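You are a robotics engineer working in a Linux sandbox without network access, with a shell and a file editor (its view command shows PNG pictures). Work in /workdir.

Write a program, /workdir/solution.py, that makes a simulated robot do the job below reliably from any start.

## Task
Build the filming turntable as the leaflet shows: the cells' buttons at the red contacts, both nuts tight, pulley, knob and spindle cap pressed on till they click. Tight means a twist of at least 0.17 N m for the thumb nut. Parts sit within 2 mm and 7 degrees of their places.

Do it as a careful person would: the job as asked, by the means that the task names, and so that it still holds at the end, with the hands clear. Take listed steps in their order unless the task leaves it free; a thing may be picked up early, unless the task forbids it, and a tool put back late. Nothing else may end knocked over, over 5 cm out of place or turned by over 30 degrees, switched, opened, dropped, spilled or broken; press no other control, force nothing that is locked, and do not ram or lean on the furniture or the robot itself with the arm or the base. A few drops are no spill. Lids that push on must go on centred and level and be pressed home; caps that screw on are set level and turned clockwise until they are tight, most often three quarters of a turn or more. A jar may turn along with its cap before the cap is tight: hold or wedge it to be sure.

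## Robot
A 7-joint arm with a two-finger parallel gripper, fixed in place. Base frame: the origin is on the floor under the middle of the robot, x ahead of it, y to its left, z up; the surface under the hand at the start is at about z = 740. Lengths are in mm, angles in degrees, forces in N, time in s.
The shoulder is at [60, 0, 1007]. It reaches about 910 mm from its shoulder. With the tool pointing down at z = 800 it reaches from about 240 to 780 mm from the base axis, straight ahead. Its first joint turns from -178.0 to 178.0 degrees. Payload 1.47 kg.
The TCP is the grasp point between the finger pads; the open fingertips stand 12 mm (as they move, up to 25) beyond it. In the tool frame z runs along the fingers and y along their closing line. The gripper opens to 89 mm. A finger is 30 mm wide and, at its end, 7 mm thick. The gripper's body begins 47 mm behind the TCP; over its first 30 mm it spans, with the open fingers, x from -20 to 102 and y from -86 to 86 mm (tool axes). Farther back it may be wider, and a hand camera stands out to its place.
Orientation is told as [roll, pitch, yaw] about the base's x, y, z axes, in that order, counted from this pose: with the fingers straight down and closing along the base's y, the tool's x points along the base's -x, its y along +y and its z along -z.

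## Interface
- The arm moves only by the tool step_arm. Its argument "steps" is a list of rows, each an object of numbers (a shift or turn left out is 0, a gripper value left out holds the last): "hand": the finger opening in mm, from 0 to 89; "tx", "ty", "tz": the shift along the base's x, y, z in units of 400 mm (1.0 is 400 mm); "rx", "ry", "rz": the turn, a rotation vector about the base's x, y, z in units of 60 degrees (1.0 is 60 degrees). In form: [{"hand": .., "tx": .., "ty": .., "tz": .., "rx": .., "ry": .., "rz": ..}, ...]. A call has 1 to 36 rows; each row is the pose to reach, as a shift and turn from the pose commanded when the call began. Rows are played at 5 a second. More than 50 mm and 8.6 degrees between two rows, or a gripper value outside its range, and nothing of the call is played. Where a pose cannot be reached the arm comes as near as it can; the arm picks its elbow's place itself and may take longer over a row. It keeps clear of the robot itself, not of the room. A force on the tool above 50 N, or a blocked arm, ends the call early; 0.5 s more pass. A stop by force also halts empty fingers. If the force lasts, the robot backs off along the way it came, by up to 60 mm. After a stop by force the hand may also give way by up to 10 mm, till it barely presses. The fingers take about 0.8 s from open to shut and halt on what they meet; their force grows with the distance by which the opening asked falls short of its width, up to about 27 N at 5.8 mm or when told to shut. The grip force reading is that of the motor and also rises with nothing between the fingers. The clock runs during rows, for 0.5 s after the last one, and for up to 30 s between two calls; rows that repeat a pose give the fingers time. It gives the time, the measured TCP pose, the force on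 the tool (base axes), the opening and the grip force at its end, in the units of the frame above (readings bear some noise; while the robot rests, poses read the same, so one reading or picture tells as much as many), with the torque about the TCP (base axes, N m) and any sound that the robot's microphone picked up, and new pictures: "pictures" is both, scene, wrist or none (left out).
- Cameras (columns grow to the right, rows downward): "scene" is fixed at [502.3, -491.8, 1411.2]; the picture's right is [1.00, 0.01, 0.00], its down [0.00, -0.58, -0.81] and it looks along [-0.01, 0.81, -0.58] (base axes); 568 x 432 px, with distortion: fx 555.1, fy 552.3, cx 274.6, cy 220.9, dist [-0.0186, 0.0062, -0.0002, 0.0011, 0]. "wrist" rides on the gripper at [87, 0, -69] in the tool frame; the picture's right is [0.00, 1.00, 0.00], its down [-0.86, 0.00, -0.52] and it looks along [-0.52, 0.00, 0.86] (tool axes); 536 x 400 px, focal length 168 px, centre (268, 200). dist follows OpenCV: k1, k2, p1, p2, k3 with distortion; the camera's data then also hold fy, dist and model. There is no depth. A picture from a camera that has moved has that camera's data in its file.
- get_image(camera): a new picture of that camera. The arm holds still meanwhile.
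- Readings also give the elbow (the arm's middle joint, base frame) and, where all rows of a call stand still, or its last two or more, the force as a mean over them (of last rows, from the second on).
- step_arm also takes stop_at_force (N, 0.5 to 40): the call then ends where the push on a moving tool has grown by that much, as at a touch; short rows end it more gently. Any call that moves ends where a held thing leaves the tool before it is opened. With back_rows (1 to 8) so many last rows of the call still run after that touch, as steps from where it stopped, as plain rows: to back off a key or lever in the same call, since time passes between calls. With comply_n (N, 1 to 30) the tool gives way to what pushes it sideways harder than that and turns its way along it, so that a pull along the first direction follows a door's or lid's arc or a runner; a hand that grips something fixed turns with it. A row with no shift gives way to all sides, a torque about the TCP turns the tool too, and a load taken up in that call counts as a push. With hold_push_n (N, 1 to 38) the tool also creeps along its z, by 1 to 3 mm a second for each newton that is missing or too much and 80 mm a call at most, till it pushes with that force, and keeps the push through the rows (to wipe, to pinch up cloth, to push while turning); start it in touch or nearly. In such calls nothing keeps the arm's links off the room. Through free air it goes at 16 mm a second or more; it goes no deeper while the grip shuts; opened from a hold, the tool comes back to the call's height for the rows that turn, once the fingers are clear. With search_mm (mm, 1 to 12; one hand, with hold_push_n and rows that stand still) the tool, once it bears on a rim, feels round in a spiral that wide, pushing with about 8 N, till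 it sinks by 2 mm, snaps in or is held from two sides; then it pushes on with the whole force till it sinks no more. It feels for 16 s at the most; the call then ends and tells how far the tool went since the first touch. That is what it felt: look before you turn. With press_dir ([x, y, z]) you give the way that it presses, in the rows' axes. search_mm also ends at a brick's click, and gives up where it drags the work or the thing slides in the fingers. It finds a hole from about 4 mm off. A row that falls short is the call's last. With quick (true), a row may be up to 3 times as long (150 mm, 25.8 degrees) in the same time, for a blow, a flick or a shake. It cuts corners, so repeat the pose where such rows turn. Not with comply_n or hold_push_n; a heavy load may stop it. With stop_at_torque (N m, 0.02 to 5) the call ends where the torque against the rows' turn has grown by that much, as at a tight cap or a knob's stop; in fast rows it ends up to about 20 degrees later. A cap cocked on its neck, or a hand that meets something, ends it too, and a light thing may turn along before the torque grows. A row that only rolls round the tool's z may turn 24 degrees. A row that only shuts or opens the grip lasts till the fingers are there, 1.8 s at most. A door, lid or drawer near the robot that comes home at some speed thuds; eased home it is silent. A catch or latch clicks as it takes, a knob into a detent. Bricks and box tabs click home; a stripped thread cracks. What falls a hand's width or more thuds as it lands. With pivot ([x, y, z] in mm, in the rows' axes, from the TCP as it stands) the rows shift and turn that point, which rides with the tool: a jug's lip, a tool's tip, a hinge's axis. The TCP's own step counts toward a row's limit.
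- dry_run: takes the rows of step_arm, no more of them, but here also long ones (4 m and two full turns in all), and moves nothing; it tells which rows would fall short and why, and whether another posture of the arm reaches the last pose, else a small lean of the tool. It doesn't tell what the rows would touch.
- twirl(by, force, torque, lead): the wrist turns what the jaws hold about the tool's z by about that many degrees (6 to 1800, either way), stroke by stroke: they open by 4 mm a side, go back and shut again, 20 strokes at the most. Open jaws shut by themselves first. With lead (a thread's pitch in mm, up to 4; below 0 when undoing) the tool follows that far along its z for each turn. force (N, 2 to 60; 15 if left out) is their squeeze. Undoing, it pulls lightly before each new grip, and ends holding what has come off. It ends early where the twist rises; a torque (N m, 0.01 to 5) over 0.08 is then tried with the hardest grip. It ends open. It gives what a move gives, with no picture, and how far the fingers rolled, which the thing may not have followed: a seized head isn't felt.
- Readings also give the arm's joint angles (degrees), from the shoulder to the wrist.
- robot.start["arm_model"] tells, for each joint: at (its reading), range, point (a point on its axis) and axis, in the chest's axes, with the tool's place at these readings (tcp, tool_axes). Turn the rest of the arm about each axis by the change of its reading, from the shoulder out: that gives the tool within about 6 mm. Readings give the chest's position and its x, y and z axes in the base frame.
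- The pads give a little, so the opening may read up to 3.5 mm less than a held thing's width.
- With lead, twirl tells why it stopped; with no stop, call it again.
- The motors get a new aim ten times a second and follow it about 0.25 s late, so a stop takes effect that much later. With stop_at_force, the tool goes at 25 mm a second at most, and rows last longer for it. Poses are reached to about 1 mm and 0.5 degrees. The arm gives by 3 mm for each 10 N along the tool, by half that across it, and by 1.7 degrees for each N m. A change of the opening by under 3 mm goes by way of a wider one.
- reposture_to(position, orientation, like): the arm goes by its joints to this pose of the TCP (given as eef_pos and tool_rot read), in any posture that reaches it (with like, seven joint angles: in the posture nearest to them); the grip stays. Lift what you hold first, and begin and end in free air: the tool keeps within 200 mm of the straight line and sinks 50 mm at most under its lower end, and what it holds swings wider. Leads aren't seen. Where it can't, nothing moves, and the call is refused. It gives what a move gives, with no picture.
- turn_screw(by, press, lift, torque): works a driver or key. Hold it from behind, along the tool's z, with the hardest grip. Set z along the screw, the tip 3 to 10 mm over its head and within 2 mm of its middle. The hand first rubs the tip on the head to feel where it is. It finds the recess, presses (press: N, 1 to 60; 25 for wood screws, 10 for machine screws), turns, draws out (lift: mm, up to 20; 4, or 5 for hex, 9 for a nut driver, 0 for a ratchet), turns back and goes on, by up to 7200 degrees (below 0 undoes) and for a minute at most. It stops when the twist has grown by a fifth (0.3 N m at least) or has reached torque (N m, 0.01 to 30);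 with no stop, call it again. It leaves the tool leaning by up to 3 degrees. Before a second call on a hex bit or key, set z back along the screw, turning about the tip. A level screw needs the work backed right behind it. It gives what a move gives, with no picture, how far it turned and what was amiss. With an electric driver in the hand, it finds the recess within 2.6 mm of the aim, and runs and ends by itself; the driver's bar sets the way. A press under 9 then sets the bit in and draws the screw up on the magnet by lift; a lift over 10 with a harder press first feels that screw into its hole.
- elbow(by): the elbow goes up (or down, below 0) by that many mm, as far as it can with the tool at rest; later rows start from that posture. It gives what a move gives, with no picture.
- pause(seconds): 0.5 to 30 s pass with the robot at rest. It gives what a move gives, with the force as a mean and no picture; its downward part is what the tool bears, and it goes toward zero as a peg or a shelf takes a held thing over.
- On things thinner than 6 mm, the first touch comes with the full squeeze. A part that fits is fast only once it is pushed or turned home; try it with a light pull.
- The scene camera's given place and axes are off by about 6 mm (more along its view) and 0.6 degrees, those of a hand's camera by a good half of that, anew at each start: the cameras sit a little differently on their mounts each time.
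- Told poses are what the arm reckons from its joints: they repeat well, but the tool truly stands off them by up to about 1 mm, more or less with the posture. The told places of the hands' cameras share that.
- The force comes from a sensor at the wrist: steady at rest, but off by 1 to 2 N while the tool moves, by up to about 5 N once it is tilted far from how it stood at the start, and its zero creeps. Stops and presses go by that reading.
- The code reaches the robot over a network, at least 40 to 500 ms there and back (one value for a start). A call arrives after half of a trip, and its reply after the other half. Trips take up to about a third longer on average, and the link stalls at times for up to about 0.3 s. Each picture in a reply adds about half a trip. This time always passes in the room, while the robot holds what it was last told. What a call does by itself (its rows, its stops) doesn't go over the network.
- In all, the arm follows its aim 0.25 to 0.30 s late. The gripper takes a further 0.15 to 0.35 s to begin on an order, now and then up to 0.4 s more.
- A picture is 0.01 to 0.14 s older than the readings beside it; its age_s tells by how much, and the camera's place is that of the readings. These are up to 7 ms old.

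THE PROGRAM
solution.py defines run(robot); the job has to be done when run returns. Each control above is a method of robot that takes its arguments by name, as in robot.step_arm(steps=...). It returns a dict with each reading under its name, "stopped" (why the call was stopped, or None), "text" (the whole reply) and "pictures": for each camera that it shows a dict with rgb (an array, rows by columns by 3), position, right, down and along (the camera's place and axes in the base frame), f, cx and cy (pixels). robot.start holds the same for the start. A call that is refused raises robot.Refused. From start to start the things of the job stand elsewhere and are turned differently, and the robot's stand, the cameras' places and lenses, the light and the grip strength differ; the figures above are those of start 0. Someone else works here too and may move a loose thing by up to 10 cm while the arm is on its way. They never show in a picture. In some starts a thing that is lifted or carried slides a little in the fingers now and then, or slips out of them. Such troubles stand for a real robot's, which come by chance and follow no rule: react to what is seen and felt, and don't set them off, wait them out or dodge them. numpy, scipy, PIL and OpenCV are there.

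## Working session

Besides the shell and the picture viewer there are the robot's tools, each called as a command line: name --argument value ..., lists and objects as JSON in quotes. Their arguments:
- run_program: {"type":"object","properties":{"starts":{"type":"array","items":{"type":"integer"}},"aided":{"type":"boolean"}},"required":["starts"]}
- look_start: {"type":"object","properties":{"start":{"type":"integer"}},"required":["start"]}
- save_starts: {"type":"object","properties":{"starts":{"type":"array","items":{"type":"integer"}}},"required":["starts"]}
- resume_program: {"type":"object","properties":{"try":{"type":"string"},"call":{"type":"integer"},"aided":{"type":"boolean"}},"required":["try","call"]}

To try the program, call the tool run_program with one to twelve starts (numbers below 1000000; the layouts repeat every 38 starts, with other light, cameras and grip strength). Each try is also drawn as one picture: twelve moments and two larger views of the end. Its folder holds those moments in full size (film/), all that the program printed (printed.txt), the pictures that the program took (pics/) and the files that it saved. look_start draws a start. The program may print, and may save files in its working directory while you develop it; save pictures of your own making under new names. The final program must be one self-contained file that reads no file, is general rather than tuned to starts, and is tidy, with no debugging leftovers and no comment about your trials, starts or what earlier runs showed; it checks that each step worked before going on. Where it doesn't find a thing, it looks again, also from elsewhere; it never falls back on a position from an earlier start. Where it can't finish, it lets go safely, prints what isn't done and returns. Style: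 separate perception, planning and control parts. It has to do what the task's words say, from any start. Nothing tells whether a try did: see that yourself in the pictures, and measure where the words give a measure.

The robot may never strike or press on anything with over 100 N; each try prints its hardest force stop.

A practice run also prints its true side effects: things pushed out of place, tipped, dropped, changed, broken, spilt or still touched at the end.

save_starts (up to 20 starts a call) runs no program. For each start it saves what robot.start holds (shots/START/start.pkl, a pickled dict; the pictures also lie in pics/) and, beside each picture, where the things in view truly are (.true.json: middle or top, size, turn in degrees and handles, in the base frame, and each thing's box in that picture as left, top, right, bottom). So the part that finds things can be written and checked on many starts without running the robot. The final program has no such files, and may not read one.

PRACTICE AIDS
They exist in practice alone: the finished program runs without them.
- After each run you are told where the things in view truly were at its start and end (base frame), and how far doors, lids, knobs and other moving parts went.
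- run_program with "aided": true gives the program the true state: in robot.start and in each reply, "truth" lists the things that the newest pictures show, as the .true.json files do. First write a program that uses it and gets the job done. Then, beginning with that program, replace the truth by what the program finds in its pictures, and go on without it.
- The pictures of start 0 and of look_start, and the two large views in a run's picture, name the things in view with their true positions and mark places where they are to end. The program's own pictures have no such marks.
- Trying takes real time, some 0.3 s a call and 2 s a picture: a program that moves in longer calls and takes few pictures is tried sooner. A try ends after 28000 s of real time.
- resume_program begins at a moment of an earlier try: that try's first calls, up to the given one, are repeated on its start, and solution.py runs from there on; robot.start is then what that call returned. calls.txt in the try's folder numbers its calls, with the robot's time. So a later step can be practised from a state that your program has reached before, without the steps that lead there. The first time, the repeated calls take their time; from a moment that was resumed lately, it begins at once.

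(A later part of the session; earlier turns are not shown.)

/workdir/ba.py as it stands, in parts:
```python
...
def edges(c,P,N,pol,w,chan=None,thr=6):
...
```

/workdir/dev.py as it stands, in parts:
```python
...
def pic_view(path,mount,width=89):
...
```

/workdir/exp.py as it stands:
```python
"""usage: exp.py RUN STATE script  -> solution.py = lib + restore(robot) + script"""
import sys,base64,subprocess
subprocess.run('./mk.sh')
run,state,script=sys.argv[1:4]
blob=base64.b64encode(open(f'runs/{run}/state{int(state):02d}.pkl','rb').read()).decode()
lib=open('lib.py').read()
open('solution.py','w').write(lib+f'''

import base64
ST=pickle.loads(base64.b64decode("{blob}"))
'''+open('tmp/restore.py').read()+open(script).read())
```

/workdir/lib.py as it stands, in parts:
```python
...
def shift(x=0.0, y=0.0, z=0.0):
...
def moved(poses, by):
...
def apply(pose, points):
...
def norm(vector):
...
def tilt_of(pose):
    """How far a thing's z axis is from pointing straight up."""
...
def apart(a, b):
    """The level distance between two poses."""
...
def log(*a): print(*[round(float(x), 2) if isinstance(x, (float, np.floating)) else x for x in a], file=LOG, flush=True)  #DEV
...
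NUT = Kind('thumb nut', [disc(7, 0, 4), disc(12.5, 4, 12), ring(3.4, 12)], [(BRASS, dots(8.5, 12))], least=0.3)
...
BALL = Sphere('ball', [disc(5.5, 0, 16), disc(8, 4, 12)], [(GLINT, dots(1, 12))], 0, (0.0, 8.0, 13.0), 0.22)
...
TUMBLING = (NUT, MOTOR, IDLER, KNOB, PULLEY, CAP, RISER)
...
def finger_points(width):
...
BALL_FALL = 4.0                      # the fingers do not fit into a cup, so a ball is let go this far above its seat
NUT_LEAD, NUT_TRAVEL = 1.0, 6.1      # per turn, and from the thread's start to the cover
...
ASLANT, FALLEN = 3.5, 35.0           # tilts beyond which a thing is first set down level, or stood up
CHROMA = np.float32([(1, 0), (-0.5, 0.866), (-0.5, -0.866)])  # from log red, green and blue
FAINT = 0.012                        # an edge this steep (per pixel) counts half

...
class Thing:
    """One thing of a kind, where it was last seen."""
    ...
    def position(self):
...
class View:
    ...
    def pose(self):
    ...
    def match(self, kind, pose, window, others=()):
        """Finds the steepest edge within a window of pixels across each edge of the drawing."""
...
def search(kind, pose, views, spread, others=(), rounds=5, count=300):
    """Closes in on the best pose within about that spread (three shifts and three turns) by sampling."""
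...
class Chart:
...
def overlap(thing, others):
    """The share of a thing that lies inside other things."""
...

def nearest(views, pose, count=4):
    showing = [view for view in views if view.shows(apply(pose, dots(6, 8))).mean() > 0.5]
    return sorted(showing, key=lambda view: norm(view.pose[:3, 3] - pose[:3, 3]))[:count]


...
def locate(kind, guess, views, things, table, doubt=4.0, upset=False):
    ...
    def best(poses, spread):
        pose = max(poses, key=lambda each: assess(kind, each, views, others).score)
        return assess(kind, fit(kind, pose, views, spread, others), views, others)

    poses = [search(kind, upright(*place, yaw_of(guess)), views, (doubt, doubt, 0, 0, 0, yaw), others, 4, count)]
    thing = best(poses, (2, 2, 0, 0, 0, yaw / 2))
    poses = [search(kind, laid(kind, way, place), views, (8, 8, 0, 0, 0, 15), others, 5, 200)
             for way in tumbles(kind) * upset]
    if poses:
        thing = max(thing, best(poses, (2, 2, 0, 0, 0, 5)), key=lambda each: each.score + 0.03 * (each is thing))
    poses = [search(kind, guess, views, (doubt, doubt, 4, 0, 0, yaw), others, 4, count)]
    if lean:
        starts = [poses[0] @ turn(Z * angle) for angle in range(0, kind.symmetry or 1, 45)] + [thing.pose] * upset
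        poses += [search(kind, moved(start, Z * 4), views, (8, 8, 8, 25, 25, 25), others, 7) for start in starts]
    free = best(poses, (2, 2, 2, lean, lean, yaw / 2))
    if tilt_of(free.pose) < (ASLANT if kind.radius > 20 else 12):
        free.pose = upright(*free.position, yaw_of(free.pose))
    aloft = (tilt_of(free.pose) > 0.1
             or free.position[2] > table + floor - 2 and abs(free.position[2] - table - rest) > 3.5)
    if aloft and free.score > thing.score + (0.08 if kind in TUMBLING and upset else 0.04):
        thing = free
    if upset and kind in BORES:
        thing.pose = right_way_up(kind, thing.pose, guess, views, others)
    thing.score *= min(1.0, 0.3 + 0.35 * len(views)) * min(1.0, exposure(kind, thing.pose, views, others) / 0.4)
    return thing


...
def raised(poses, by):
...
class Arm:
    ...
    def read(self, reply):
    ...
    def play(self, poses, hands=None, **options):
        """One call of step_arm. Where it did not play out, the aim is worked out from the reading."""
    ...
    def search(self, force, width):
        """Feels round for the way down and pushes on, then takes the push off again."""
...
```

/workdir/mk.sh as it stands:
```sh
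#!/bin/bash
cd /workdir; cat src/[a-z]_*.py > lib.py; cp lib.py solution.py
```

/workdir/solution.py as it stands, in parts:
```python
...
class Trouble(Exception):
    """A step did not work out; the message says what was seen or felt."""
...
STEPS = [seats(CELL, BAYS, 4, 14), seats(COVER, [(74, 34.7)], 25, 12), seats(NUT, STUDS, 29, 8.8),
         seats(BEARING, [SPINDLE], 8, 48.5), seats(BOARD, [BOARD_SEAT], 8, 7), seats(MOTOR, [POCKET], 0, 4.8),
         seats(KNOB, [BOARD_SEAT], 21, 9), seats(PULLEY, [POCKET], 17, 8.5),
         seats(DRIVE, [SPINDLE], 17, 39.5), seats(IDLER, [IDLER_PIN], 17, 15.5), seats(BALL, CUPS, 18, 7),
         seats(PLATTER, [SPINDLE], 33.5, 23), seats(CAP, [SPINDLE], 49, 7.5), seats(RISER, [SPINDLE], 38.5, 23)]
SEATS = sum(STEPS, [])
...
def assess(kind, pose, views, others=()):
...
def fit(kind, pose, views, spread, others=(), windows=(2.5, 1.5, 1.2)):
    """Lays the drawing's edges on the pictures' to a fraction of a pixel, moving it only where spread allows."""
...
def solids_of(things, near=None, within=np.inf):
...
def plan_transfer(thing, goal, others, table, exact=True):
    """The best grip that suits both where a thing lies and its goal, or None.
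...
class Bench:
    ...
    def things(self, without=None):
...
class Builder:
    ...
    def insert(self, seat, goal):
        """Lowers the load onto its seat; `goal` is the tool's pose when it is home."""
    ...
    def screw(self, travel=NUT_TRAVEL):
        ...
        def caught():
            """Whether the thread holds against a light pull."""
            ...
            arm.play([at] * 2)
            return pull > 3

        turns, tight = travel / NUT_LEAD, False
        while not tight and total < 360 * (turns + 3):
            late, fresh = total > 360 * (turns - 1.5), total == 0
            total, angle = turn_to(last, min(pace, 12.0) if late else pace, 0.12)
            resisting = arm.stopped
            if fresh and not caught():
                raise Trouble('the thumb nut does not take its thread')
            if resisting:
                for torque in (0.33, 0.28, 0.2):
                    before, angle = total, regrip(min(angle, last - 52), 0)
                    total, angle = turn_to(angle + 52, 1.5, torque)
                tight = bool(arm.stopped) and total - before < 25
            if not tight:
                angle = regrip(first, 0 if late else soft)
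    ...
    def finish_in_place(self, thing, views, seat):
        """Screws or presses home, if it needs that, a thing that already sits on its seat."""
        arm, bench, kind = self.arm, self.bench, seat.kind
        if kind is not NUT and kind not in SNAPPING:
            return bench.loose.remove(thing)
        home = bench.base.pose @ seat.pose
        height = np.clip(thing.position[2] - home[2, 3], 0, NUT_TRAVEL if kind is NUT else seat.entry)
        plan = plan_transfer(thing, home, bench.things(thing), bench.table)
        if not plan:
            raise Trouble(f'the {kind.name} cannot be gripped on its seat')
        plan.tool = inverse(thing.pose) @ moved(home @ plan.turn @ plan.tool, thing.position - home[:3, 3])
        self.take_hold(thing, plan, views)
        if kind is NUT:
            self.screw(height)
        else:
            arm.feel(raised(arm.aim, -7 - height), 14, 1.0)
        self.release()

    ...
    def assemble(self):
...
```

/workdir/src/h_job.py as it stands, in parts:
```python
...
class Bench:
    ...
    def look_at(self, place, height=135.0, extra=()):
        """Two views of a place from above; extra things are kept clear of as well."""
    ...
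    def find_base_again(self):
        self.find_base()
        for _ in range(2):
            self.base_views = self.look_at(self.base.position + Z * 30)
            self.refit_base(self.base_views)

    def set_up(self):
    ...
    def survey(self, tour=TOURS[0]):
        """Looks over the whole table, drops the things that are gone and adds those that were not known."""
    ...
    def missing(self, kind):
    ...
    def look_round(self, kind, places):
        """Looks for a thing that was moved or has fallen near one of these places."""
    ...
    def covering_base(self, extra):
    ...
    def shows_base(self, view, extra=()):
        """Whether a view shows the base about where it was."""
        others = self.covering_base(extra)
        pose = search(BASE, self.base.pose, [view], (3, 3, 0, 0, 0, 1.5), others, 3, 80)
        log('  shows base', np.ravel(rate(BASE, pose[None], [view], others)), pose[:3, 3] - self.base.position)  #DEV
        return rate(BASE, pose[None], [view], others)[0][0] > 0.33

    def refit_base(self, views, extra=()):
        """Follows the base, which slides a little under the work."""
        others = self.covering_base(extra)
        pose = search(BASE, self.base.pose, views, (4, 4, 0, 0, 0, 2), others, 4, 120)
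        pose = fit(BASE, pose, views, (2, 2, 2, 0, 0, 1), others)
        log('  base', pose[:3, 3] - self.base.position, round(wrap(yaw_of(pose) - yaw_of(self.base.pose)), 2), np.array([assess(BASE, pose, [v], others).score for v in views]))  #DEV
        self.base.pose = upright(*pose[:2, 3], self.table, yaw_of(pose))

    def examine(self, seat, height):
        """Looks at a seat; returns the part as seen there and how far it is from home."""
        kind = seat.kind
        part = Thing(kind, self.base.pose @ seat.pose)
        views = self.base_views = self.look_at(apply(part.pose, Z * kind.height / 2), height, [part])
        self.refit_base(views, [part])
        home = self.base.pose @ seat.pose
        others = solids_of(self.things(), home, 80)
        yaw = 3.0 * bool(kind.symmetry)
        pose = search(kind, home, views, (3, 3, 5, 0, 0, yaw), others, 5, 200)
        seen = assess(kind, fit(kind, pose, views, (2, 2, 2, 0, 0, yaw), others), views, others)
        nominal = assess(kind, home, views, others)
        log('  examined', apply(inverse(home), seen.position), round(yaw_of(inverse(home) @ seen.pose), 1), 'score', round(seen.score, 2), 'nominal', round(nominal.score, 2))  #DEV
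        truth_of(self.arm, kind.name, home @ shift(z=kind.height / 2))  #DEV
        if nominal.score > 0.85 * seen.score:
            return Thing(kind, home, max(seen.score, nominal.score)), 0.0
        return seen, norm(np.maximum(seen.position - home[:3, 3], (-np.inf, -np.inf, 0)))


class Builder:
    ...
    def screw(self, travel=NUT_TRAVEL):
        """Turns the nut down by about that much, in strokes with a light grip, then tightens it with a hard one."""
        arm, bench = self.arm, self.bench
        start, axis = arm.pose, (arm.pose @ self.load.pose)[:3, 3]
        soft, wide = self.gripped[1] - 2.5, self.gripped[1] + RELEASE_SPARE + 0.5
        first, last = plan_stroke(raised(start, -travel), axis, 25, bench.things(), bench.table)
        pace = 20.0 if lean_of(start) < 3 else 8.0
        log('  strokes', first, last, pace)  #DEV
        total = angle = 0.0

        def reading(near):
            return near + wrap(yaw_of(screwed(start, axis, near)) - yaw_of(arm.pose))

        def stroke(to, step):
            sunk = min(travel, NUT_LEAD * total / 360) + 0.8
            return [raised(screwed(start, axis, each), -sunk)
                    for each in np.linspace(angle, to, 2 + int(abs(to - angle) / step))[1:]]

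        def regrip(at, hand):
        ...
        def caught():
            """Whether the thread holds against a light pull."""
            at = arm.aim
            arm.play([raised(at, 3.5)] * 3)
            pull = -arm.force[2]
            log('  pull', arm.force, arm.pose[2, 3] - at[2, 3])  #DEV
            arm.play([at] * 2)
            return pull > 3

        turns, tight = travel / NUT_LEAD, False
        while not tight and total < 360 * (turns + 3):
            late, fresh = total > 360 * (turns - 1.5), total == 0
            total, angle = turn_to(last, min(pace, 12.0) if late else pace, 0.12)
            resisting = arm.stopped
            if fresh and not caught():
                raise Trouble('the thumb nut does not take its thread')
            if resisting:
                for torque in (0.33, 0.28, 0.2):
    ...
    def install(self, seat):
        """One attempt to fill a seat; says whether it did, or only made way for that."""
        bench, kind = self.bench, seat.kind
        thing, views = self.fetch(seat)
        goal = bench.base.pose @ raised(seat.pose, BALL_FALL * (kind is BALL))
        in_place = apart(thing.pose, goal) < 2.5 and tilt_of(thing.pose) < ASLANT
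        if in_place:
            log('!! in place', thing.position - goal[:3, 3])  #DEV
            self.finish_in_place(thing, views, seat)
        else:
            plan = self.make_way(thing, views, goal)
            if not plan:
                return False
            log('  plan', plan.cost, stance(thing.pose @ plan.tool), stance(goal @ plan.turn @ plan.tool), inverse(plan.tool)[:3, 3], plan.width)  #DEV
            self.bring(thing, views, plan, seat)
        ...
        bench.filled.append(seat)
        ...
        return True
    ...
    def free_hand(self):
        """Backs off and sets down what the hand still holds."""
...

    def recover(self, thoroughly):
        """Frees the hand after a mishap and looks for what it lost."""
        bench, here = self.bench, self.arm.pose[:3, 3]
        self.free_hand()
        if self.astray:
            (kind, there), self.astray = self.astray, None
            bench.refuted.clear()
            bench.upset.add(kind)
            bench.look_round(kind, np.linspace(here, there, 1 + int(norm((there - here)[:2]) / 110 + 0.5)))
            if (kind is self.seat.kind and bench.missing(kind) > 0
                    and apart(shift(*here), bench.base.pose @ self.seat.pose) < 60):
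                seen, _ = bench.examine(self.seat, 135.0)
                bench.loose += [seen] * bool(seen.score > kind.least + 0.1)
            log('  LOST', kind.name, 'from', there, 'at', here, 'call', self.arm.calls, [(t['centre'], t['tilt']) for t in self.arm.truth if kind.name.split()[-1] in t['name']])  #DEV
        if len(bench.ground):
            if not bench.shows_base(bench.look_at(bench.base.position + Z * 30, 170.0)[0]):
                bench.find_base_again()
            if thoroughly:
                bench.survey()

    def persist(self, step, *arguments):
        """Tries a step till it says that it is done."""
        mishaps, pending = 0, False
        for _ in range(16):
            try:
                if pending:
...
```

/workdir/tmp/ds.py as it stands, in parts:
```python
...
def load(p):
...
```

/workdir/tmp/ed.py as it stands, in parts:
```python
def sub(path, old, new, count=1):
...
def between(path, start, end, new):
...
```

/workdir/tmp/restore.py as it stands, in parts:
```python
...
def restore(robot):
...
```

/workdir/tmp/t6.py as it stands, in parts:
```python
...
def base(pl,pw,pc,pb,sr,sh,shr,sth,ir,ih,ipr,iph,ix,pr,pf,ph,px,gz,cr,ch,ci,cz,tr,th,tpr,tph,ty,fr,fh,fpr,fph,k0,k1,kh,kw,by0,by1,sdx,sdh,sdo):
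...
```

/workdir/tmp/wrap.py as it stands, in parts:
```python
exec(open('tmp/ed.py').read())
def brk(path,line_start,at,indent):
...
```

```bash
cd /workdir && cat > tmp/st2.py <<'E'
import glob,re
for f in sorted(glob.glob('runs/0[23]*/log.txt')):
    run=f.split('/')[1]
    if int(run[:3])<23: continue
    L=open(f).read().splitlines()
    for i,l in enumerate(L):
        if l.startswith('  strokes'):
            d=[re.search(r'\[(.*?)\]',x)[1].split()[2] for x in L[max(0,i-7):i] if x.startswith('  depth')]
            S=[]
            for x in L[i+1:]:
                if x.startswith('  stroke '): S.append(x)
                if x.startswith('  examined') or 'trouble' in x: break
            last=[re.match(r'  stroke (\S+) (\S+) (\S+) (\S+) \[(.*?)\] ?(.*)',s).groups() for s in S[-3:]]
            print(run[:3],run[9:],d,l[9:],'total',last[-1][0],[(round(float(a[2])-float(a[1])),a[3],a[4].split()[2]) for a in last])
E
python tmp/st2.py
```

```text
023 114 ['5.2']  0 165 20.0 total 2339.2 [(52, '0.11', '0.'), (27, '-0.01', '1.2'), (1, '-0.05', '0.')]
023 114 ['5.8']  0 165 20.0 total 2235.2 [(49, '0.03', '4.4'), (0, '-0.02', '0.2'), (0, '-0.02', '0.')]
023 117 ['5.6']  0 75 20.0 total 2204.6 [(18, '-0.08', '0.'), (15, '-0.1', '0.'), (13, '-0.2', '-0.1')]
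023 117 ['5.']  -15 75 20.0 total 2195.8 [(12, '-0.11', '0.2'), (4, '0.02', '0.'), (3, '-0.17', '0.6')]
023 125 ['5.6']  0 165 20.0 total 2283.0 [(52, '0.05', '-0.4'), (15, '-0.03', '0.3'), (13, '-0.1', '0.4')]
023 125 ['5.8']  0 165 20.0 total 2205.2 [(29, '-0.06', '-0.3'), (1, '-0.06', '-0.2'), (0, '-0.06', '-0.3')]
023 129 ['5.6']  0 165 20.0 total 2267.2 [(51, '0.19', '-0.6'), (25, '-0.04', '0.4'), (0, '-0.07', '-0.4')]
023 129 ['5.6']  0 165 20.0 total 2225.3 [(18, '-0.07', '-0.7'), (1, '-0.04', '-0.6'), (0, '-0.04', '-0.5')]
023 132 ['5.7']  0 165 20.0 total 2286.1 [(51, '0.2', '0.2'), (11, '-0.03', '0.5'), (9, '-0.07', '0.5')]
023 132 ['6.3']  -15 75 20.0 total 2230.5 [(51, '0.06', '-3.9'), (4, '0.0', '1.1'), (1, '-0.1', '0.3')]
023 134 ['6.35']  0 165 20.0 total 1817.2 [(165, '-0.01', '-0.2'), (165, '-0.01', '0.'), (165, '-0.01', '0.')]
023 134 ['5.5']  0 165 20.0 total 2348.7 [(51, '0.15', '-0.1'), (26, '-0.01', '-0.4'), (5, '-0.09', '0.2')]
023 139 ['6.1']  0 75 8.0 total 2346.7 [(52, '0.18', '0.5'), (51, '0.19', '0.4'), (19, '-0.02', '0.')]
023 139 ['5.79']  0 75 8.0 total 2409.7 [(52, '0.11', '0.2'), (52, '0.12', '0.5'), (9, '-0.05', '-0.2')]
023 146 ['8.19', '5.39']  0 75 8.0 total 2260.6 [(25, '-0.02', '0.6'), (27, '-0.07', '-0.3'), (1, '-0.05', '0.3')]
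023 146 ['6.49']  -15 75 8.0 total 2233.3 [(51, '0.17', '0.3'), (7, '-0.06', '0.4'), (5, '-0.18', '0.1')]
023 148 ['5.5']  0 105 20.0 total 2259.7 [(51, '0.17', '0.4'), (20, '-0.03', '5.4'), (17, '-0.15', '0.')]
023 148 ['5.7']  0 165 20.0 total 2236.1 [(52, '0.13', '0.1'), (4, '0.02', '1.1'), (0, '-0.06', '0.')]
023 150 ['6.1']  0 75 8.0 total 2223.6 [(29, '-0.07', '0.2'), (30, '-0.08', '0.1'), (0, '-0.07', '0.2')]
023 150 ['6.2']  0 90 8.0 total 2202.8 [(14, '-0.08', '0.1'), (2, '-0.14', '0.4'), (1, '-0.12', '0.1')]
024 134 ['6.15']  0 165 20.0 total 0.0 [(165, '0.0', '2.6')]
024 134 ['5.1']  0 165 20.0 total 495.3 [(165, '0.0', '0.'), (165, '-0.03', '-0.4'), (166, '-0.02', '1.3')]
027 153 ['5.8']  -30 75 20.0 total 2215.4 [(33, '-0.07', '-0.2'), (0, '-0.06', '-0.3'), (0, '-0.06', '-0.2')]
027 153 ['5.7']  0 165 20.0 total 2204.8 [(30, '-0.02', '-0.4'), (1, '-0.07', '-0.3'), (0, '-0.07', '-0.2')]
027 154 ['5.9']  0 165 20.0 total 2282.7 [(52, '0.18', '1.'), (29, '-0.06', '0.'), (22, '-0.07', '-0.2')]
027 154 ['5.99']  0 165 20.0 total 2338.4 [(51, '0.11', '-0.4'), (8, '0.0', '0.'), (6, '-0.08', '-0.5')]
027 158 ['5.8']  -30 75 20.0 total 2219.3 [(37, '-0.07', '-0.7'), (6, '-0.02', '-0.6'), (5, '-0.08', '-0.6')]
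027 158 ['5.7']  0 165 20.0 total 2207.9 [(29, '-0.05', '-0.8'), (1, '-0.09', '-0.9'), (0, '-0.06', '-0.8')]
027 159 ['5.6']  0 165 20.0 total 2248.8 [(14, '-0.05', '0.2'), (52, '0.09', '0.2'), (9, '-0.07', '0.2')]
027 159 ['6.3']  0 165 20.0 total 2210.5 [(13, '0.01', '0.1'), (1, '-0.08', '0.9'), (0, '-0.08', '0.')]
027 165 ['5.8']  0 165 20.0 total 2198.0 [(13, '-0.07', '-0.3'), (1, '-0.01', '-0.2'), (0, '-0.02', '-0.3')]
027 165 ['6.1']  0 165 20.0 total 2253.3 [(19, '0.02', '-0.1'), (52, '0.01', '-0.1'), (8, '-0.07', '-0.3')]
027 168 ['5.5']  0 165 20.0 total 2210.9 [(48, '-0.02', '0.3'), (18, '0.01', '1.'), (1, '-0.16', '0.1')]
027 168 ['5.8']  0 165 20.0 total 2190.1 [(14, '0.0', '0.6'), (1, '-0.14', '0.2'), (0, '-0.09', '0.1')]
027 169 ['5.9']  0 165 20.0 total 2193.1 [(8, '-0.03', '-0.7'), (1, '-0.04', '-0.5'), (1, '-0.09', '-0.6')]
027 169 ['6.1']  0 165 20.0 total 2251.1 [(52, '0.01', '-0.2'), (7, '-0.06', '-0.3'), (0, '-0.11', '-0.2')]
027 171 ['6.75']  -15 75 20.0 total 2298.5 [(52, '0.22', '0.7'), (23, '0.01', '-0.2'), (22, '-0.08', '0.6')]
027 171 ['5.2']  0 165 20.0 total 2316.1 [(52, '0.17', '0.5'), (25, '-0.03', '0.8'), (1, '-0.08', '1.1')]
027 175 ['5.02']  0 165 20.0 total 2277.2 [(21, '0.02', '2.4'), (8, '-0.03', '1.'), (5, '-0.06', '0.7')]
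027 175 ['5.8']  0 165 20.0 total 2218.5 [(25, '-0.09', '0.2'), (1, '-0.08', '-0.4'), (0, '-0.07', '-0.4')]
027 179 ['5.5']  0 165 20.0 total 2212.0 [(32, '-0.04', '-0.3'), (3, '-0.02', '-0.6'), (0, '-0.07', '-0.4')]
027 179 ['5.6']  0 165 20.0 total 2217.7 [(34, '-0.13', '-0.4'), (2, '-0.09', '0.5'), (0, '-0.09', '-0.5')]
027 180 ['5.4']  0 75 20.0 total 2228.4 [(52, '0.09', '0.1'), (3, '-0.02', '0.2'), (0, '-0.05', '0.2')]
027 180 ['5.4']  0 165 20.0 total 2187.0 [(8, '-0.04', '0.2'), (1, '-0.05', '-0.3'), (0, '-0.04', '0.')]
027 183 ['5.8']  0 105 20.0 total 2240.0 [(51, '0.15', '-0.1'), (8, '-0.02', '-0.2'), (6, '-0.1', '-0.3')]
027 183 ['6.1']  0 165 20.0 total 2200.8 [(28, '0.04', '-0.2'), (1, '-0.07', '0.1'), (1, '-0.07', '-0.1')]
031 190 ['5.3']  0 165 20.0 total 2232.1 [(51, '0.13', '0.'), (5, '-0.06', '0.1'), (0, '-0.07', '0.4')]
031 190 ['5.6']  0 165 20.0 total 2248.4 [(19, '-0.04', '0.7'), (52, '0.09', '0.6'), (6, '-0.1', '0.7')]
031 193 ['5.5']  -30 75 20.0 total 2271.9 [(52, '0.12', '0.3'), (48, '0.04', '0.3'), (14, '-0.08', '0.5')]
031 193 ['5.9']  0 75 20.0 total 2245.5 [(52, '0.08', '0.1'), (9, '-0.05', '-0.1'), (8, '-0.08', '0.2')]
031 196 ['5.7']  -30 75 20.0 total 2233.0 [(51, '0.15', '0.6'), (7, '-0.08', '0.3'), (4, '-0.16', '0.7')]
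031 196 ['8.1', '4.8']  0 75 20.0 total 2193.3 [(29, '-0.03', '7.1'), (0, '-0.04', '1.'), (0, '-0.12', '0.6')]
031 200 ['5.9']  0 165 20.0 total 2201.3 [(27, '-0.07', '0.2'), (1, '-0.09', '0.1'), (0, '-0.06', '0.2')]
031 200 ['5.1']  0 165 20.0 total 2256.6 [(45, '-0.04', '0.4'), (31, '0.02', '1.5'), (0, '-0.06', '0.4')]
031 204 ['5.8']  0 165 20.0 total 2196.0 [(29, '-0.14', '-0.2'), (1, '-0.12', '-0.3'), (0, '-0.12', '-0.3')]
031 204 ['6.1']  0 75 20.0 total 2226.5 [(26, '0.04', '-0.3'), (34, '-0.01', '0.8'), (3, '-0.04', '-0.2')]
031 207 ['5.6']  0 165 20.0 total 2193.8 [(16, '-0.13', '0.'), (1, '-0.15', '-0.2'), (0, '-0.1', '-0.3')]
031 207 ['6.3']  0 165 20.0 total 2216.4 [(13, '-0.11', '-0.6'), (1, '-0.13', '-0.2'), (0, '-0.15', '-0.3')]
031 210 ['6.']  0 165 20.0 total 2202.3 [(24, '-0.05', '-0.5'), (1, '-0.12', '-0.7'), (0, '-0.12', '-0.5')]
031 210 ['7.1', '4.4']  0 75 20.0 total 2128.4 [(52, '0.04', '-0.7'), (52, '0.02', '-1.1'), (43, '-0.11', '-0.7')]
031 212 ['5.7']  0 165 20.0 total 2187.3 [(14, '-0.08', '0.3'), (1, '-0.12', '0.3'), (0, '-0.13', '0.4')]
031 212 ['5.8']  0 165 20.0 total 2213.3 [(25, '-0.07', '1.3'), (3, '-0.02', '0.1'), (0, '-0.11', '0.2')]
031 217 ['5.6']  0 75 20.0 total 2232.4 [(52, '0.08', '-0.1'), (5, '-0.04', '-0.2'), (2, '-0.09', '0.5')]
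031 217 ['5.3']  0 165 20.0 total 2348.3 [(52, '0.06', '-3.5'), (10, '-0.04', '0.'), (8, '-0.12', '0.2')]
031 221 ['5.8']  0 105 20.0 total 2243.2 [(51, '0.08', '-2.5'), (10, '-0.11', '0.4'), (7, '-0.12', '0.5')]
031 221 ['5.7']  0 105 20.0 total 2244.0 [(29, '-0.1', '0.7'), (36, '0.02', '0.6'), (3, '-0.16', '3.1')]
031 223 ['6.2']  0 165 20.0 total 2293.3 [(52, '0.06', '-1.7'), (25, '0.03', '-0.1'), (1, '-0.01', '-0.1')]
031 223 ['5.4']  0 75 20.0 total 2299.6 [(51, '0.01', '2.8'), (36, '-0.01', '0.7'), (3, '-0.06', '0.5')]
031 226 ['6.19']  0 75 8.0 total 2222.4 [(28, '-0.04', '-0.5'), (29, '-0.03', '-0.7'), (0, '0.01', '-0.8')]
031 226 ['6.11']  0 75 8.0 total 2235.8 [(29, '-0.01', '-0.5'), (18, '-0.1', '-0.7'), (16, '-0.15', '-0.7')]
035 48210 ['5.6']  0 165 20.0 total 2202.7 [(8, '0.0', '0.2'), (1, '-0.06', '0.3'), (1, '-0.09', '0.3')]
035 48210 ['5.3']  0 165 20.0 total 2280.3 [(51, '0.23', '0.4'), (26, '0.0', '0.8'), (15, '-0.04', '0.6')]
035 7413 ['7.8', '2.']  0 75 20.0 total 2316.7 [(52, '0.06', '6.4'), (52, '0.05', '5.1'), (5, '0.03', '1.1')]
035 7413 ['5.5']  -15 75 20.0 total 2222.9 [(51, '0.19', '0.2'), (3, '-0.02', '0.3'), (1, '-0.07', '0.2')]
035 91827 ['7.8', '4.']  0 75 20.0 total 0.0 [(75, '0.0', '3.')]
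```

```bash
cd /workdir && cat tmp/ed.py; cp -r src tmp/src_old9; cat > tmp/e40.py <<'E'
exec(open('tmp/ed.py').read())
sub(d,'''FAINT = 0.012 ''','''CONVINCING = 0.45                    # the score that it takes to believe that a thing does not stand level
FAINT = 0.012 ''')
sub(d,'''    if poses:
        thing = max(thing, best(poses, (2, 2, 0, 0, 0, 5)), key=lambda each: each.score + 0.03 * (each is thing))
''','''    if poses:
        fallen = best(poses, (2, 2, 0, 0, 0, 5))
        thing = fallen if fallen.score > max(thing.score + 0.03, CONVINCING) else thing
''')
sub(d,'''    aloft = (tilt_of(free.pose) > 0.1
             or free.position[2] > table + floor - 2 and abs(free.position[2] - table - rest) > 3.5)
    if aloft and free.score > thing.score + (0.08 if kind in TUMBLING and upset else 0.04):
        thing = free
''','''        aloft = free.position[2] > table + floor - 2 and abs(free.position[2] - table - rest) > 3.5
    else:
        aloft = free.score > CONVINCING
    if (aloft and free.score > thing.score + (0.08 if kind in TUMBLING and upset else 0.04)
            and propped(free, things, table)):
        thing = free
''')
sub(d,'''def nearest(views, pose, count=4):''','''def propped(thing, others, table):
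    """Whether a thing may rest where it is: on a known thing, or low enough for a small unknown one."""
    return (apply(thing.pose, thing.kind.edges[:, 0])[:, 2].min() < table + 22
            or any(overlap(Thing(thing.kind, moved(thing.pose, -by * Z)), others) > 0 for by in (5, 10, 15)))


def nearest(views, pose, count=4):''')

sub(h,'''            self.base_views = self.look_at(self.base.position + Z * 30)
            self.refit_base(self.base_views)
''','''            self.follow_base(self.look_at(self.base.position + Z * 30))
''')
sub(h,'''        """Follows the base, which slides a little under the work."""
        others = self.covering_base(extra)
''','''        others = self.covering_base(extra)
''')
sub(h,'''    def examine(self, seat, height):''','''    def follow_base(self, views, extra=()):
        """Takes fresh close views of the base, which slides a little under the work."""
        self.base_views = views
        self.refit_base(views, extra)

    def examine(self, seat, height):''')
sub(h,'''        views = self.base_views = self.look_at(apply(part.pose, Z * kind.height / 2), height, [part])
        self.refit_base(views, [part])
''','''        views = self.look_at(apply(part.pose, Z * kind.height / 2), height, [part])
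        self.follow_base(views, [part])
''')
sub(h,'''        total = angle = 0.0

        def reading''','''        room = apply(start, finger_points(wide))[:, 2].min() - (bench.base.pose @ self.seat.pose)[2, 3] - 1.2
        total = angle = 0.0

        def reading''')
sub(h,'''            sunk = min(travel, NUT_LEAD * total / 360) + 0.8
''','''            sunk = min(min(travel, NUT_LEAD * total / 360) + 0.8, room)
''')
between(h,'''            at = arm.aim
            arm.play([raised(at, 3.5)] * 3)''','''        turns, tight =''','''            at, low = arm.aim, arm.pose[2, 3]
            for lift in (3.5, 5.5, 7.5):
                arm.play([raised(at, lift)] * 3)
                held = -arm.force[2] > 3
                log('  pull', arm.force, arm.pose[2, 3] - low, lift)  #DEV
                if held or arm.pose[2, 3] > low + 3:
                    break
            arm.play([at] * 2)
            return held

''')
sub(h,'''        goal = bench.base.pose @ raised(seat.pose, BALL_FALL * (kind is BALL))
        in_place = apart(thing.pose, goal) < 2.5 and tilt_of(thing.pose) < ASLANT
''','''        if apart(thing.pose, bench.base.pose @ seat.pose) < 15:
            bench.follow_base(views)
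        goal = bench.base.pose @ raised(seat.pose, BALL_FALL * (kind is BALL))
        off, tilt = (5.0, FALLEN) if kind is NUT else (2.5, ASLANT)      # a nut must not be pulled off its thread
        in_place = apart(thing.pose, goal) < off and tilt_of(thing.pose) < tilt
''')
between(h,'''    def recover(self, thoroughly):''','''    def persist(self''','''    def recover(self, thoroughly):
        """Frees the hand after a mishap and looks for what it lost, on the seat first if it was there."""
        bench, seat, here = self.bench, self.seat, self.arm.pose[:3, 3]
        at_seat = seat and apart(shift(*here), bench.base.pose @ seat.pose) < 60
        self.free_hand()
        if not len(bench.ground):
            return
        if not bench.shows_base(bench.look_at(bench.base.position + Z * 30, 170.0)[0]):
            bench.find_base_again()
        seated = []
        if at_seat and all(apart(thing.pose, bench.base.pose @ seat.pose) > 15 for thing in bench.loose):
            seen, _ = bench.examine(seat, 135.0)
            if seen.score > seat.kind.least + 0.1:
                (bench.loose if seen.score > 0.6 else seated).append(seen)
        if self.astray:
            (kind, there), self.astray = self.astray, None
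            bench.refuted.clear()
            bench.upset.add(kind)
            bench.look_round(kind, np.linspace(here, there, 1 + int(norm((there - here)[:2]) / 110 + 0.5)))
            log('  LOST', kind.name, 'from', there, 'at', here, 'call', self.arm.calls, [(t['centre'], t['tilt']) for t in self.arm.truth if kind.name.split()[-1] in t['name']])  #DEV
        bench.loose += [thing for thing in seated if bench.missing(thing.kind) > 0]
        if thoroughly:
            bench.survey()

''')
E
python tmp/e40.py && ./mk.sh && grep -n "def between" -A8 tmp/ed.py; export OMP_NUM_THREADS=1 OPENBLAS_NUM_THREADS=1; python tmp/t1.py; diff tmp/src_old9/h_job.py src/h_job.py | head -150
```

```text
def sub(path, old, new, count=1):
    s=open(path).read(); assert old in s, (path, old[:60]); open(path,'w').write(s.replace(old,new,count))
def between(path, start, end, new):
    s=open(path).read(); i=s.index(start); j=s.index(end,i) if end else len(s); open(path,'w').write(s[:i]+new+s[j:])
c='src/c_kit.py'; d='src/d_see.py'; e='src/e_reach.py'; f='src/f_plan.py'; g='src/g_arm.py'; h='src/h_job.py'
3:def between(path, start, end, new):
4-    s=open(path).read(); i=s.index(start); j=s.index(end,i) if end else len(s); open(path,'w').write(s[:i]+new+s[j:])
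5-c='src/c_kit.py'; d='src/d_see.py'; e='src/e_reach.py'; f='src/f_plan.py'; g='src/g_arm.py'; h='src/h_job.py'
round []
locate (array([612.4, 426.1, 785.1]), array([30.8, 31.8, 45.3]), np.float64(0.86), 0)
locate (array([612.4, 426.1, 785.1]), array([30.8, 31.8, 45.3]), np.float64(0.86), 0)
locate (array([612.4, 426. , 785.1]), array([30.9, 31.8, 45.3]), np.float64(0.85), 0)
locate (array([623.4, 424.6, 749.5]), array([39.1, 39.3,  9.7]), np.float64(-0.0), 0)
false (array([646. , 204.8, 739.8]), array([221.5, -85.3,   0. ]), np.float64(-0.16), 0)
false (array([646. , 204.8, 739.8]), array([221.5, -85.3,   0. ]), np.float64(-0.16), 0)
false (array([646. , 204.8, 739.8]), array([221.5, -85.3,   0. ]), np.float64(-0.16), 0)
false (array([646. , 204.8, 739.8]), array([221.5, -85.3,   0. ]), np.float64(-0.16), 0)
78,79c78
<             self.base_views = self.look_at(self.base.position + Z * 30)
<             self.refit_base(self.base_views)
---
>             self.follow_base(self.look_at(self.base.position + Z * 30))
190d188
<         """Follows the base, which slides a little under the work."""
196a195,199
>     def follow_base(self, views, extra=()):
>         """Takes fresh close views of the base, which slides a little under the work."""
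>         self.base_views = views
>         self.refit_base(views, extra)
> 
201,202c204,205
<         views = self.base_views = self.look_at(apply(part.pose, Z * kind.height / 2), height, [part])
<         self.refit_base(views, [part])
---
>         views = self.look_at(apply(part.pose, Z * kind.height / 2), height, [part])
>         self.follow_base(views, [part])
492a496
>         room = apply(start, finger_points(wide))[:, 2].min() - (bench.base.pose @ self.seat.pose)[2, 3] - 1.2
499c503
<             sunk = min(travel, NUT_LEAD * total / 360) + 0.8
---
>             sunk = min(min(travel, NUT_LEAD * total / 360) + 0.8, room)
517,520c521,527
<             at = arm.aim
<             arm.play([raised(at, 3.5)] * 3)
<             pull = -arm.force[2]
<             log('  pull', arm.force, arm.pose[2, 3] - at[2, 3])  #DEV
---
>             at, low = arm.aim, arm.pose[2, 3]
>             for lift in (3.5, 5.5, 7.5):
>                 arm.play([raised(at, lift)] * 3)
>                 held = -arm.force[2] > 3
>                 log('  pull', arm.force, arm.pose[2, 3] - low, lift)  #DEV
>                 if held or arm.pose[2, 3] > low + 3:
>                     break
522c529
<             return pull > 3
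---
>             return held
627a635,636
>         if apart(thing.pose, bench.base.pose @ seat.pose) < 15:
>             bench.follow_base(views)
629c638,639
<         in_place = apart(thing.pose, goal) < 2.5 and tilt_of(thing.pose) < ASLANT
---
>         off, tilt = (5.0, FALLEN) if kind is NUT else (2.5, ASLANT)      # a nut must not be pulled off its thread
>         in_place = apart(thing.pose, goal) < off and tilt_of(thing.pose) < tilt
662,663c672,674
<         """Frees the hand after a mishap and looks for what it lost."""
<         bench, here = self.bench, self.arm.pose[:3, 3]
---
>         """Frees the hand after a mishap and looks for what it lost, on the seat first if it was there."""
>         bench, seat, here = self.bench, self.seat, self.arm.pose[:3, 3]
>         at_seat = seat and apart(shift(*here), bench.base.pose @ seat.pose) < 60
664a676,684
>         if not len(bench.ground):
>             return
>         if not bench.shows_base(bench.look_at(bench.base.position + Z * 30, 170.0)[0]):
>             bench.find_base_again()
>         seated = []
>         if at_seat and all(apart(thing.pose, bench.base.pose @ seat.pose) > 15 for thing in bench.loose):
>             seen, _ = bench.examine(seat, 135.0)
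>             if seen.score > seat.kind.least + 0.1:
>                 (bench.loose if seen.score > 0.6 else seated).append(seen)
670,673d689
<             if (kind is self.seat.kind and bench.missing(kind) > 0
<                     and apart(shift(*here), bench.base.pose @ self.seat.pose) < 60):
<                 seen, _ = bench.examine(self.seat, 135.0)
<                 bench.loose += [seen] * bool(seen.score > kind.least + 0.1)
675,679c691,693
<         if len(bench.ground):
<             if not bench.shows_base(bench.look_at(bench.base.position + Z * 30, 170.0)[0]):
<                 bench.find_base_again()
<             if thoroughly:
<                 bench.survey()
---
>         bench.loose += [thing for thing in seated if bench.missing(thing.kind) > 0]
>         if thoroughly:
>             bench.survey()
```

```bash
cd /workdir && cat > tmp/e41.py <<'E'
exec(open('tmp/ed.py').read())
sub(h,'''        plan = plan_transfer(thing, home, bench.things(thing), bench.table)
        if not plan:
            raise Trouble(f'the {kind.name} cannot be gripped on its seat')''','''        if tilt_of(thing.pose) > ASLANT:
            thing.pose = raised(home, height)
        plan = plan_transfer(thing, home, bench.things(thing), bench.table)
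        if not plan:
            raise Trouble(f'the {kind.name} cannot be gripped on its seat')''')
E
python tmp/e41.py; cat > tmp/x_nut.py <<'E'
def run(robot):
    b=restore(robot); STEPS[:]=STEPS[:3]; b.assemble()
E
python exp.py 035_start91827 3 tmp/x_nut.py && python - <<'E'
s=open('solution.py').read()
old="            if fresh and not caught():"
assert old in s
s=s.replace(old,"            if fresh and (not caught() or len(bench.filled) == 4 and not FAKE and not FAKE.append(1)):")
s+="\nFAKE=[]\n"
open('solution.py','w').write(s)
E
cat > tmp/t2.py <<'E'
import sys; sys.path.insert(0,'.')
from tmp.c1 import *
for run in sys.argv[1:]:
    L=open(f'runs/{run}/log.txt').read().splitlines(); P=sorted(glob.glob(f'runs/{run}/pics/*_wrist.png'),key=lambda p:(len(p),p))
    shots=[]; k=0; out=[]
    for l in L:
        m=re.match(r'\s+[\d.]+ P(\d+) ',l)
        if m: shots.append(int(m[1]))
        if l.startswith('== '):
            k+=1
            if k<2: continue
            try: st,things,loose=state(run,k-1); nxt=pickle.load(open(f'runs/{run}/state{k:02d}.pkl','rb'))['filled'][-1]
            except Exception: continue
            seat=SEATS[nxt]; kind=seat.kind; V=[pic_view(P[j],st['mount']) for j in shots[-2:]]
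            home=st['base']@seat.pose; others=solids_of(things,home,80); yaw=3.0*bool(kind.symmetry)
            pose=search(kind,home,V,(3,3,5,0,0,yaw),others,5,200); seen=assess(kind,fit(kind,pose,V,(2,2,2,0,0,yaw),others),V,others)
            out.append(f'{kind.name.split()[-1]} {seen.score:.2f}')
    print(run,', '.join(out),flush=True)
E
export OMP_NUM_THREADS=1 OPENBLAS_NUM_THREADS=1; for r in 031_start190 031_start200 031_start212 031_start221; do python tmp/t2.py $r & done; wait
```

```text
031_start212 cell -0.06, cover -0.16, nut 0.11, nut 0.17, bearing 0.22, board -0.18, motor 0.39, knob -0.18, pulley 0.02, wheel -0.15, wheel -0.15, ball -0.30, ball -0.10, ball -0.06, ball -0.13, platter 0.33, cap 0.30
031_start200 cell -0.06, cover -0.17, nut 0.18, nut 0.19, bearing 0.31, board -0.14, motor 0.34, knob -0.16, pulley 0.09, wheel -0.18, wheel -0.18, ball -0.04, ball -0.11, ball -0.10, ball -0.12, platter 0.39, cap 0.29
031_start221 cell -0.06, cover -0.20, nut 0.20, nut 0.06, bearing 0.32, board -0.12, motor 0.33, knob -0.13, pulley 0.09, wheel -0.14, wheel -0.11, ball -0.07, ball -0.08, ball -0.10, ball -0.07, platter 0.11, cap 0.30
031_start190 cell -0.06, cover -0.12, nut 0.18, nut 0.08, bearing 0.27, board -0.15, motor 0.33, knob -0.18, pulley 0.14, wheel -0.14, wheel -0.13, ball -0.06, ball -0.10, ball -0.05, ball -0.11, platter 0.04, cap 0.31
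```

resume_program --try "035_start91827" --call 70 --aided true

```text
start 91827: the program ran to its end; ended at 619 s after 134 calls; force stops 0; side effects: none; picture: runs/036_start91827/film.png
truly, at the start (base frame, mm): turntable base middle [455.0, 519.0, 773.0], turned -40.0 degrees; small motor middle [255.0, 457.0, 752.0], turned 34.0 degrees; idler wheel middle [332.0, 360.0, 747.0], turned -148.0 degrees; thrust bearing middle [308.0, 413.0, 744.0], turned -157.0 degrees; drive wheel middle [203.0, 595.0, 748.0], turned -130.0 degrees; steel ball middle [582.0, 393.0, 756.0], turned 37.0 degrees; steel ball middle [360.0, 391.0, 748.0], turned -54.0 degrees; steel ball middle [490.0, 228.0, 748.0], turned 108.0 degrees; cell cover middle [654.0, 349.0, 759.0], turned -42.0 degrees; control board middle [405.0, 261.0, 751.0], turned 134.0 degrees; turntable platter middle [293.0, 692.0, 747.0], turned -43.0 degrees; walnut riser middle [112.0, 667.0, 757.0], turned -49.0 degrees; drive pulley middle [365.0, 455.0, 746.0], turned -133.0 degrees; teal cell middle [550.0, 296.0, 757.0], turned -42.0 degrees; teal cell middle [612.0, 240.0, 757.0], turned -42.0 degrees; thumb nut middle [409.0, 358.0, 746.0], turned 49.0 degrees
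truly, at the end (base frame, mm): turntable base middle [455.0, 515.0, 773.0], turned -42.0 degrees; small motor middle [255.0, 457.0, 752.0], turned 34.0 degrees; idler wheel middle [332.0, 360.0, 747.0], turned -148.0 degrees; thrust bearing middle [308.0, 413.0, 744.0], turned -157.0 degrees; drive wheel middle [203.0, 595.0, 748.0], turned -130.0 degrees; steel ball middle [582.0, 393.0, 756.0], turned 37.0 degrees; steel ball middle [360.0, 391.0, 748.0], turned -54.0 degrees; steel ball middle [733.0, 295.0, 748.0], turned -120.0 degrees; steel ball middle [490.0, 228.0, 748.0], turned 108.0 degrees; cell cover middle [533.0, 492.0, 777.0], turned -41.0 degrees; control board middle [405.0, 261.0, 751.0], turned 134.0 degrees; turntable platter middle [293.0, 692.0, 747.0], turned -43.0 degrees; walnut riser middle [112.0, 667.0, 757.0], turned -49.0 degrees; drive pulley middle [365.0, 455.0, 746.0], turned -133.0 degrees; teal cell middle [523.0, 481.0, 764.0], turned -42.0 degrees; thumb nut middle [566.0, 463.0, 785.0], turned 151.0 degrees
Trying again: the thumb nut does not take its thread
Trying again: the thumb nut has left the fingers
```

```bash
cd /workdir && cut -c1-200 runs/036_start91827/log.txt | grep -v "^     [0-9.]*  \[.*T \[.*J [-0-9. ]*$" | grep -v "^  stroke [1-9]\(..\|[0-8]..\)\." | head -150
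```

```text
     243.1 P0 [451.7 458.  843.3] w 88.7 0.0 F [-0.1 -0.2  0. ] T [ 0.04  0.   -0.01] J -4.7 54.3 
== thumb nut 243.1 call 0
     246.0 P1 [372.6 271.6 811.8] w 88.7 0.1 F [ 0.1 -0.1  0.3] T [ 0.02  0.03 -0.01] J -0.6 35.5 
     248.3 P2 [324.3 318.7 811.6] w 88.7 0.0 F [0.6 0.1 0. ] T [-0.01  0.09 -0.01] J -1.5 35.5 
  seen knob [377.88 325.74 740.1 ] [ 0.53 -0.52  0.  ] 0.92 0
  seen ball [360.73 389.74 740.1 ] [ 0.48 -0.27  0.  ] 0.7 0
  seen thumb nut [409.65 356.44 740.1 ] [ 0.12 -0.59  0.  ] 0.78 0
  plan 0.94 [499.31  45.55 766.73   0.     0.    -0.55] [690.26  42.62 805.73   0.     0.   126.85] [ 0.   -0.   26.63] 25
     251.5 P3 [409.9 356.2 794.5] w 46.7 0.1 F [0.1 0.3 0.1] T [-0.04  0.02 -0.01] J -4.7 38.8 
  last look 0.92 0.87
  TRUTH thumb nut [-0.77  1.43 -0.1 ] yaw 49 tilt 0
     258.6 P4 [409.9 356.2 766.5] w 24.9 26.1 F [ 0.1 -0.1  0.5] T [ 0.01  0.   -0.01] J -5.7 34.9 
  gripped [ 0.35 -0.26 -0.23] width 24.9 25
     266.0 P5 [568.1 467.3 828.3] w 24.9 26.3 F [-0.1 -0.1  0.1] T [ 0.03 -0.01  0.  ] J -22.4 69.2 
  slide 0.0 0 0.42 still [0.42] best 0.0 0 0.42
  shows base [0.75 0.95] [0.43 0.25 0.  ]
  base [0.46 0.45 0.28] -0.09 [0.72]
     270.5  [567.7 467.7 811.3] w 24.9 25.8 F [-0.2  0.6  0.4] T [0.04 0.03 0.01] J -22.8 67.3 stopped in row 8: the force on the tool changed by as much as was aske
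  depth [-0.71 -0.07  5.8 ] []
  strokes -15 75 20.0
  stroke 0.0 0.0 74.7 -0.02 [-0.2 -0.4 -0.3] 
  pull [ 1.2  0.8 -6.3] 0.0 3.5
  stroke 74.7 -15.3 74.9 -0.03 [-0.4 -1.2  0.4] 
  stroke 1969.4 -15.3 75.3 0.02 [-1.6 -2.3  1.1] 
     406.6  [567.5 467.6 804.6] w 23.9 25.9 F [0.7 1.1 0.3] T [-0.02  0.   -0.13] J -21.1 66.5 stopped in row 5: the torque grew by the amount asked; the commanded p
     414.0  [567.6 467.5 804.5] w 24.3 26.0 F [-0.9 -0.1  0.6] T [ 0.   -0.12 -0.05] J -19.1 66.2 stopped in row 10: the torque grew by the amount asked; the commanded 
     420.1  [567.3 467.7 804.5] w 24.3 25.6 F [0.1 0.8 0. ] T [-0.01 -0.07 -0.03] J -19.2 66.1 stopped in row 9: the torque grew by the amount asked; the commanded p
     425.4  [567.8 467.4 804.5] w 23.9 25.8 F [0.2 0.  0.5] T [ 0.03 -0.03 -0.04] J -19.3 66.5 stopped in row 8: the torque grew by the amount asked; the commanded p
     433.0 P6 [526.  384.6 850.4] w 88.3 0.0 F [0.3 0.  0.3] T [ 0.01  0.04 -0.01] J -4.4 56.0 
     435.1 P7 [480.8 433.8 850.5] w 88.3 0.1 F [ 0.3 -0.1  0.3] T [0.02 0.04 0.  ] J -5.3 56.0 
  base [-0.58 -0.32 -0.1 ] -0.1 [0.56 0.72]
  examined [ 0.12  0.02 -0.15] -0.0 score 0.76 nominal 0.77
  TRUTH thumb nut [-1.01  0.21 -0.1 ] yaw -167 tilt 0
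== thumb nut 435.1 call 71
     438.7 P8 [407.6 162.1 811.7] w 88.3 0.1 F [0.4 0.3 0.4] T [-0.04  0.07 -0.01] J 0.3 34.0 
     440.7 P9 [373.6 220.7 811.8] w 88.3 0.1 F [0.4 0.  0.5] T [ 0.    0.05 -0.01] J -0.1 34.0 
  seen control board [405.82 259.92 740.1 ] [ 0.66 -0.23  0.  ] 0.82 0
  seen ball [490.59 227.05 740.1 ] [ 0.31 -0.47  0.  ] 0.55 0
  seen thumb nut [466.06 234.2  740.1 ] [-0.41  0.17  0.  ] 0.82 0
  plan 0.75 [468.76  29.97 766.73   0.     0.   -44.97] [685.27  49.95 805.73   0.     0.    44.34] [ 0.   -0.   26.63] 25
     445.4 P10 [466.6 234.1 794.5] w 47.1 0.1 F [0.3 0.  0.3] T [0.   0.04 0.  ] J -1.1 35.5 
  last look 0.92 0.89
     452.3 P11 [466.  234.3 767.1] w 24.9 26.0 F [0.5 0.  0.7] T [ 0.    0.07 -0.01] J -1.3 31.4 
  gripped [-0.05 -0.08  0.37] width 24.9 25
     459.2 P12 [501.4 524.8 829.1] w 24.9 25.8 F [ 0.6 -0.1  0.1] T [0.02 0.09 0.  ] J -16.5 67.4 
  slide 5.25 0 0.39 still [0.24] best 5.25 0 0.39
  shows base [0.69 0.95] [0.37 0.09 0.  ]
  base [ 0.28 -0.35  0.48] 0.04 [0.55 0.75 0.69]
     464.5  [501.2 524.1 814. ] w 24.9 25.8 F [ 0.2 -0.7  1. ] T [0.07 0.07 0.  ] J -16.7 65.5 stopped in row 14: the force on the tool changed by as much as was ask
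  depth [0.15 0.34 2.65] []
  strokes 0 165 20.0
  stroke 0.0 0.0 164.9 0.02 [-1.3  2.8 -1.7] 
  pull [ 1.   5.3 -7.2] 0.0 3.5
!! trouble the thumb nut does not take its thread call 84
     471.9  [500.4 521.  821.8] w 0.0 19.6 F [-0.3 -1.5  5.2] T [0.05 0.11 0.01] J 8.7 64.8 stopped in row 7: the force on the tool changed by as much as was aske
!! trouble the thumb nut has left the fingers call 85
     478.6 P13 [455.7 569.1 868.5] w 88.3 0.0 F [0.4 0.1 0. ] T [-0.01  0.07 -0.01] J 7.7 74.7 
  resync 4.08
     483.6 P14 [368.9 474.3 871. ] w 88.3 0.0 F [0.7 0.3 0.3] T [-0.04  0.11 -0.01] J -6.3 54.9 
  shows base [0.77 0.96] [-0.74 -2.95  0.  ]
     486.0 P15 [470.9 436.5 851. ] w 88.3 0.1 F [0.7 0.1 0.5] T [-0.01  0.1  -0.01] J -6.0 55.3 
     488.1 P16 [418.8 479.9 851.4] w 88.3 0.1 F [ 0.3 -0.1  0.6] T [0.01 0.05 0.  ] J -6.8 55.4 
  base [-0.42 -3.07  0.13] -1.29 [0.71 0.75]
  examined [-0.02 -0.04  6.21] 0.0 score 0.78 nominal 0.43
  LOST thumb nut from [466.08 234.27 740.1 ] at [500.4 521.  821.8] call 91 [([112.0, 667.0, 757.0], 0), ([566.0, 463.0, 785.0], 0)]
     490.6 P17 [469.9 432.2 857.4] w 88.3 0.2 F [0.4 0.  0.6] T [ 0.    0.06 -0.01] J -5.9 55.8 
     492.6 P18 [418.1 476.  857.3] w 88.3 0.0 F [ 0.6 -0.1  0.4] T [ 0.02  0.08 -0.01] J -6.8 55.8 
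  seen thumb nut [499.99 520.36 785.26] [-0.89  0.21 -0.05] 0.78 0
  base [-0.04  0.11  0.23] -0.01 [0.72 0.76]
!! in place [-0.89  0.1   6.16]
     497.5 P19 [500.1 520.1 840. ] w 46.4 0.1 F [ 0.5 -0.1  0.2] T [ 0.02  0.07 -0.01] J -14.1 67.6 
  last look 0.83 0.8
     504.4 P20 [500.3 520.2 811.8] w 23.9 26.3 F [-1.4 -0.5  0.7] T [-0.01  0.11  0.  ] J -14.5 64.5 
  gripped [-0.05  0.47 -0.09] width 23.9 25
  strokes 0 165 20.0
  stroke 0.0 0.0 165.3 0.02 [1.1 3.3 0.8] 
  pull [ 3.9  7.4 -4.6] 0.1 3.5
     596.1  [499.8 520.1 804.8] w 23.9 25.9 F [-0.4 -0.1  0.4] T [-0.02  0.02 -0.08] J -10.7 62.9 stopped in row 5: the torque grew by the amount asked; the commanded p
  stroke 1984.2 0.0 40.5 -0.08 [-0.4 -0.1  0.4] stopped in row 5: the torque grew by the
     603.9  [500.  520.7 805.6] w 24.3 26.0 F [ 0.5  1.2 -0.1] T [-0.15  0.02  0.01] J -8.1 62.2 stopped in row 13: the torque grew by the amount asked; the commanded 
     607.6  [499.9 520.6 805.4] w 24.3 26.3 F [0.6 1.3 0.2] T [ 0.05  0.1  -0.1 ] J -8.1 62.0 stopped in row 3: the torque grew by the amount asked; the commanded p
     611.3  [499.7 520.6 805.3] w 24.3 26.3 F [-0.7  0.6  0. ] T [ 0.06  0.12 -0.12] J -8.1 62.7 stopped in row 3: the torque grew by the amount asked; the commanded p
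     616.8 P21 [470.  432.  850.7] w 88.7 0.1 F [ 0.6  0.1 -0.2] T [-0.02  0.09 -0.01] J -8.1 55.2 
     618.9 P22 [418.3 476.  850.6] w 88.7 0.0 F [ 0.6 -0.1  0.1] T [ 0.01  0.09 -0.01] J -8.9 55.2 
  base [-0.02 -0.31  0.05] -0.01 [0.76 0.78]
  examined [-0.   -0.18  0.03] 0.0 score 0.73 nominal 0.73
```

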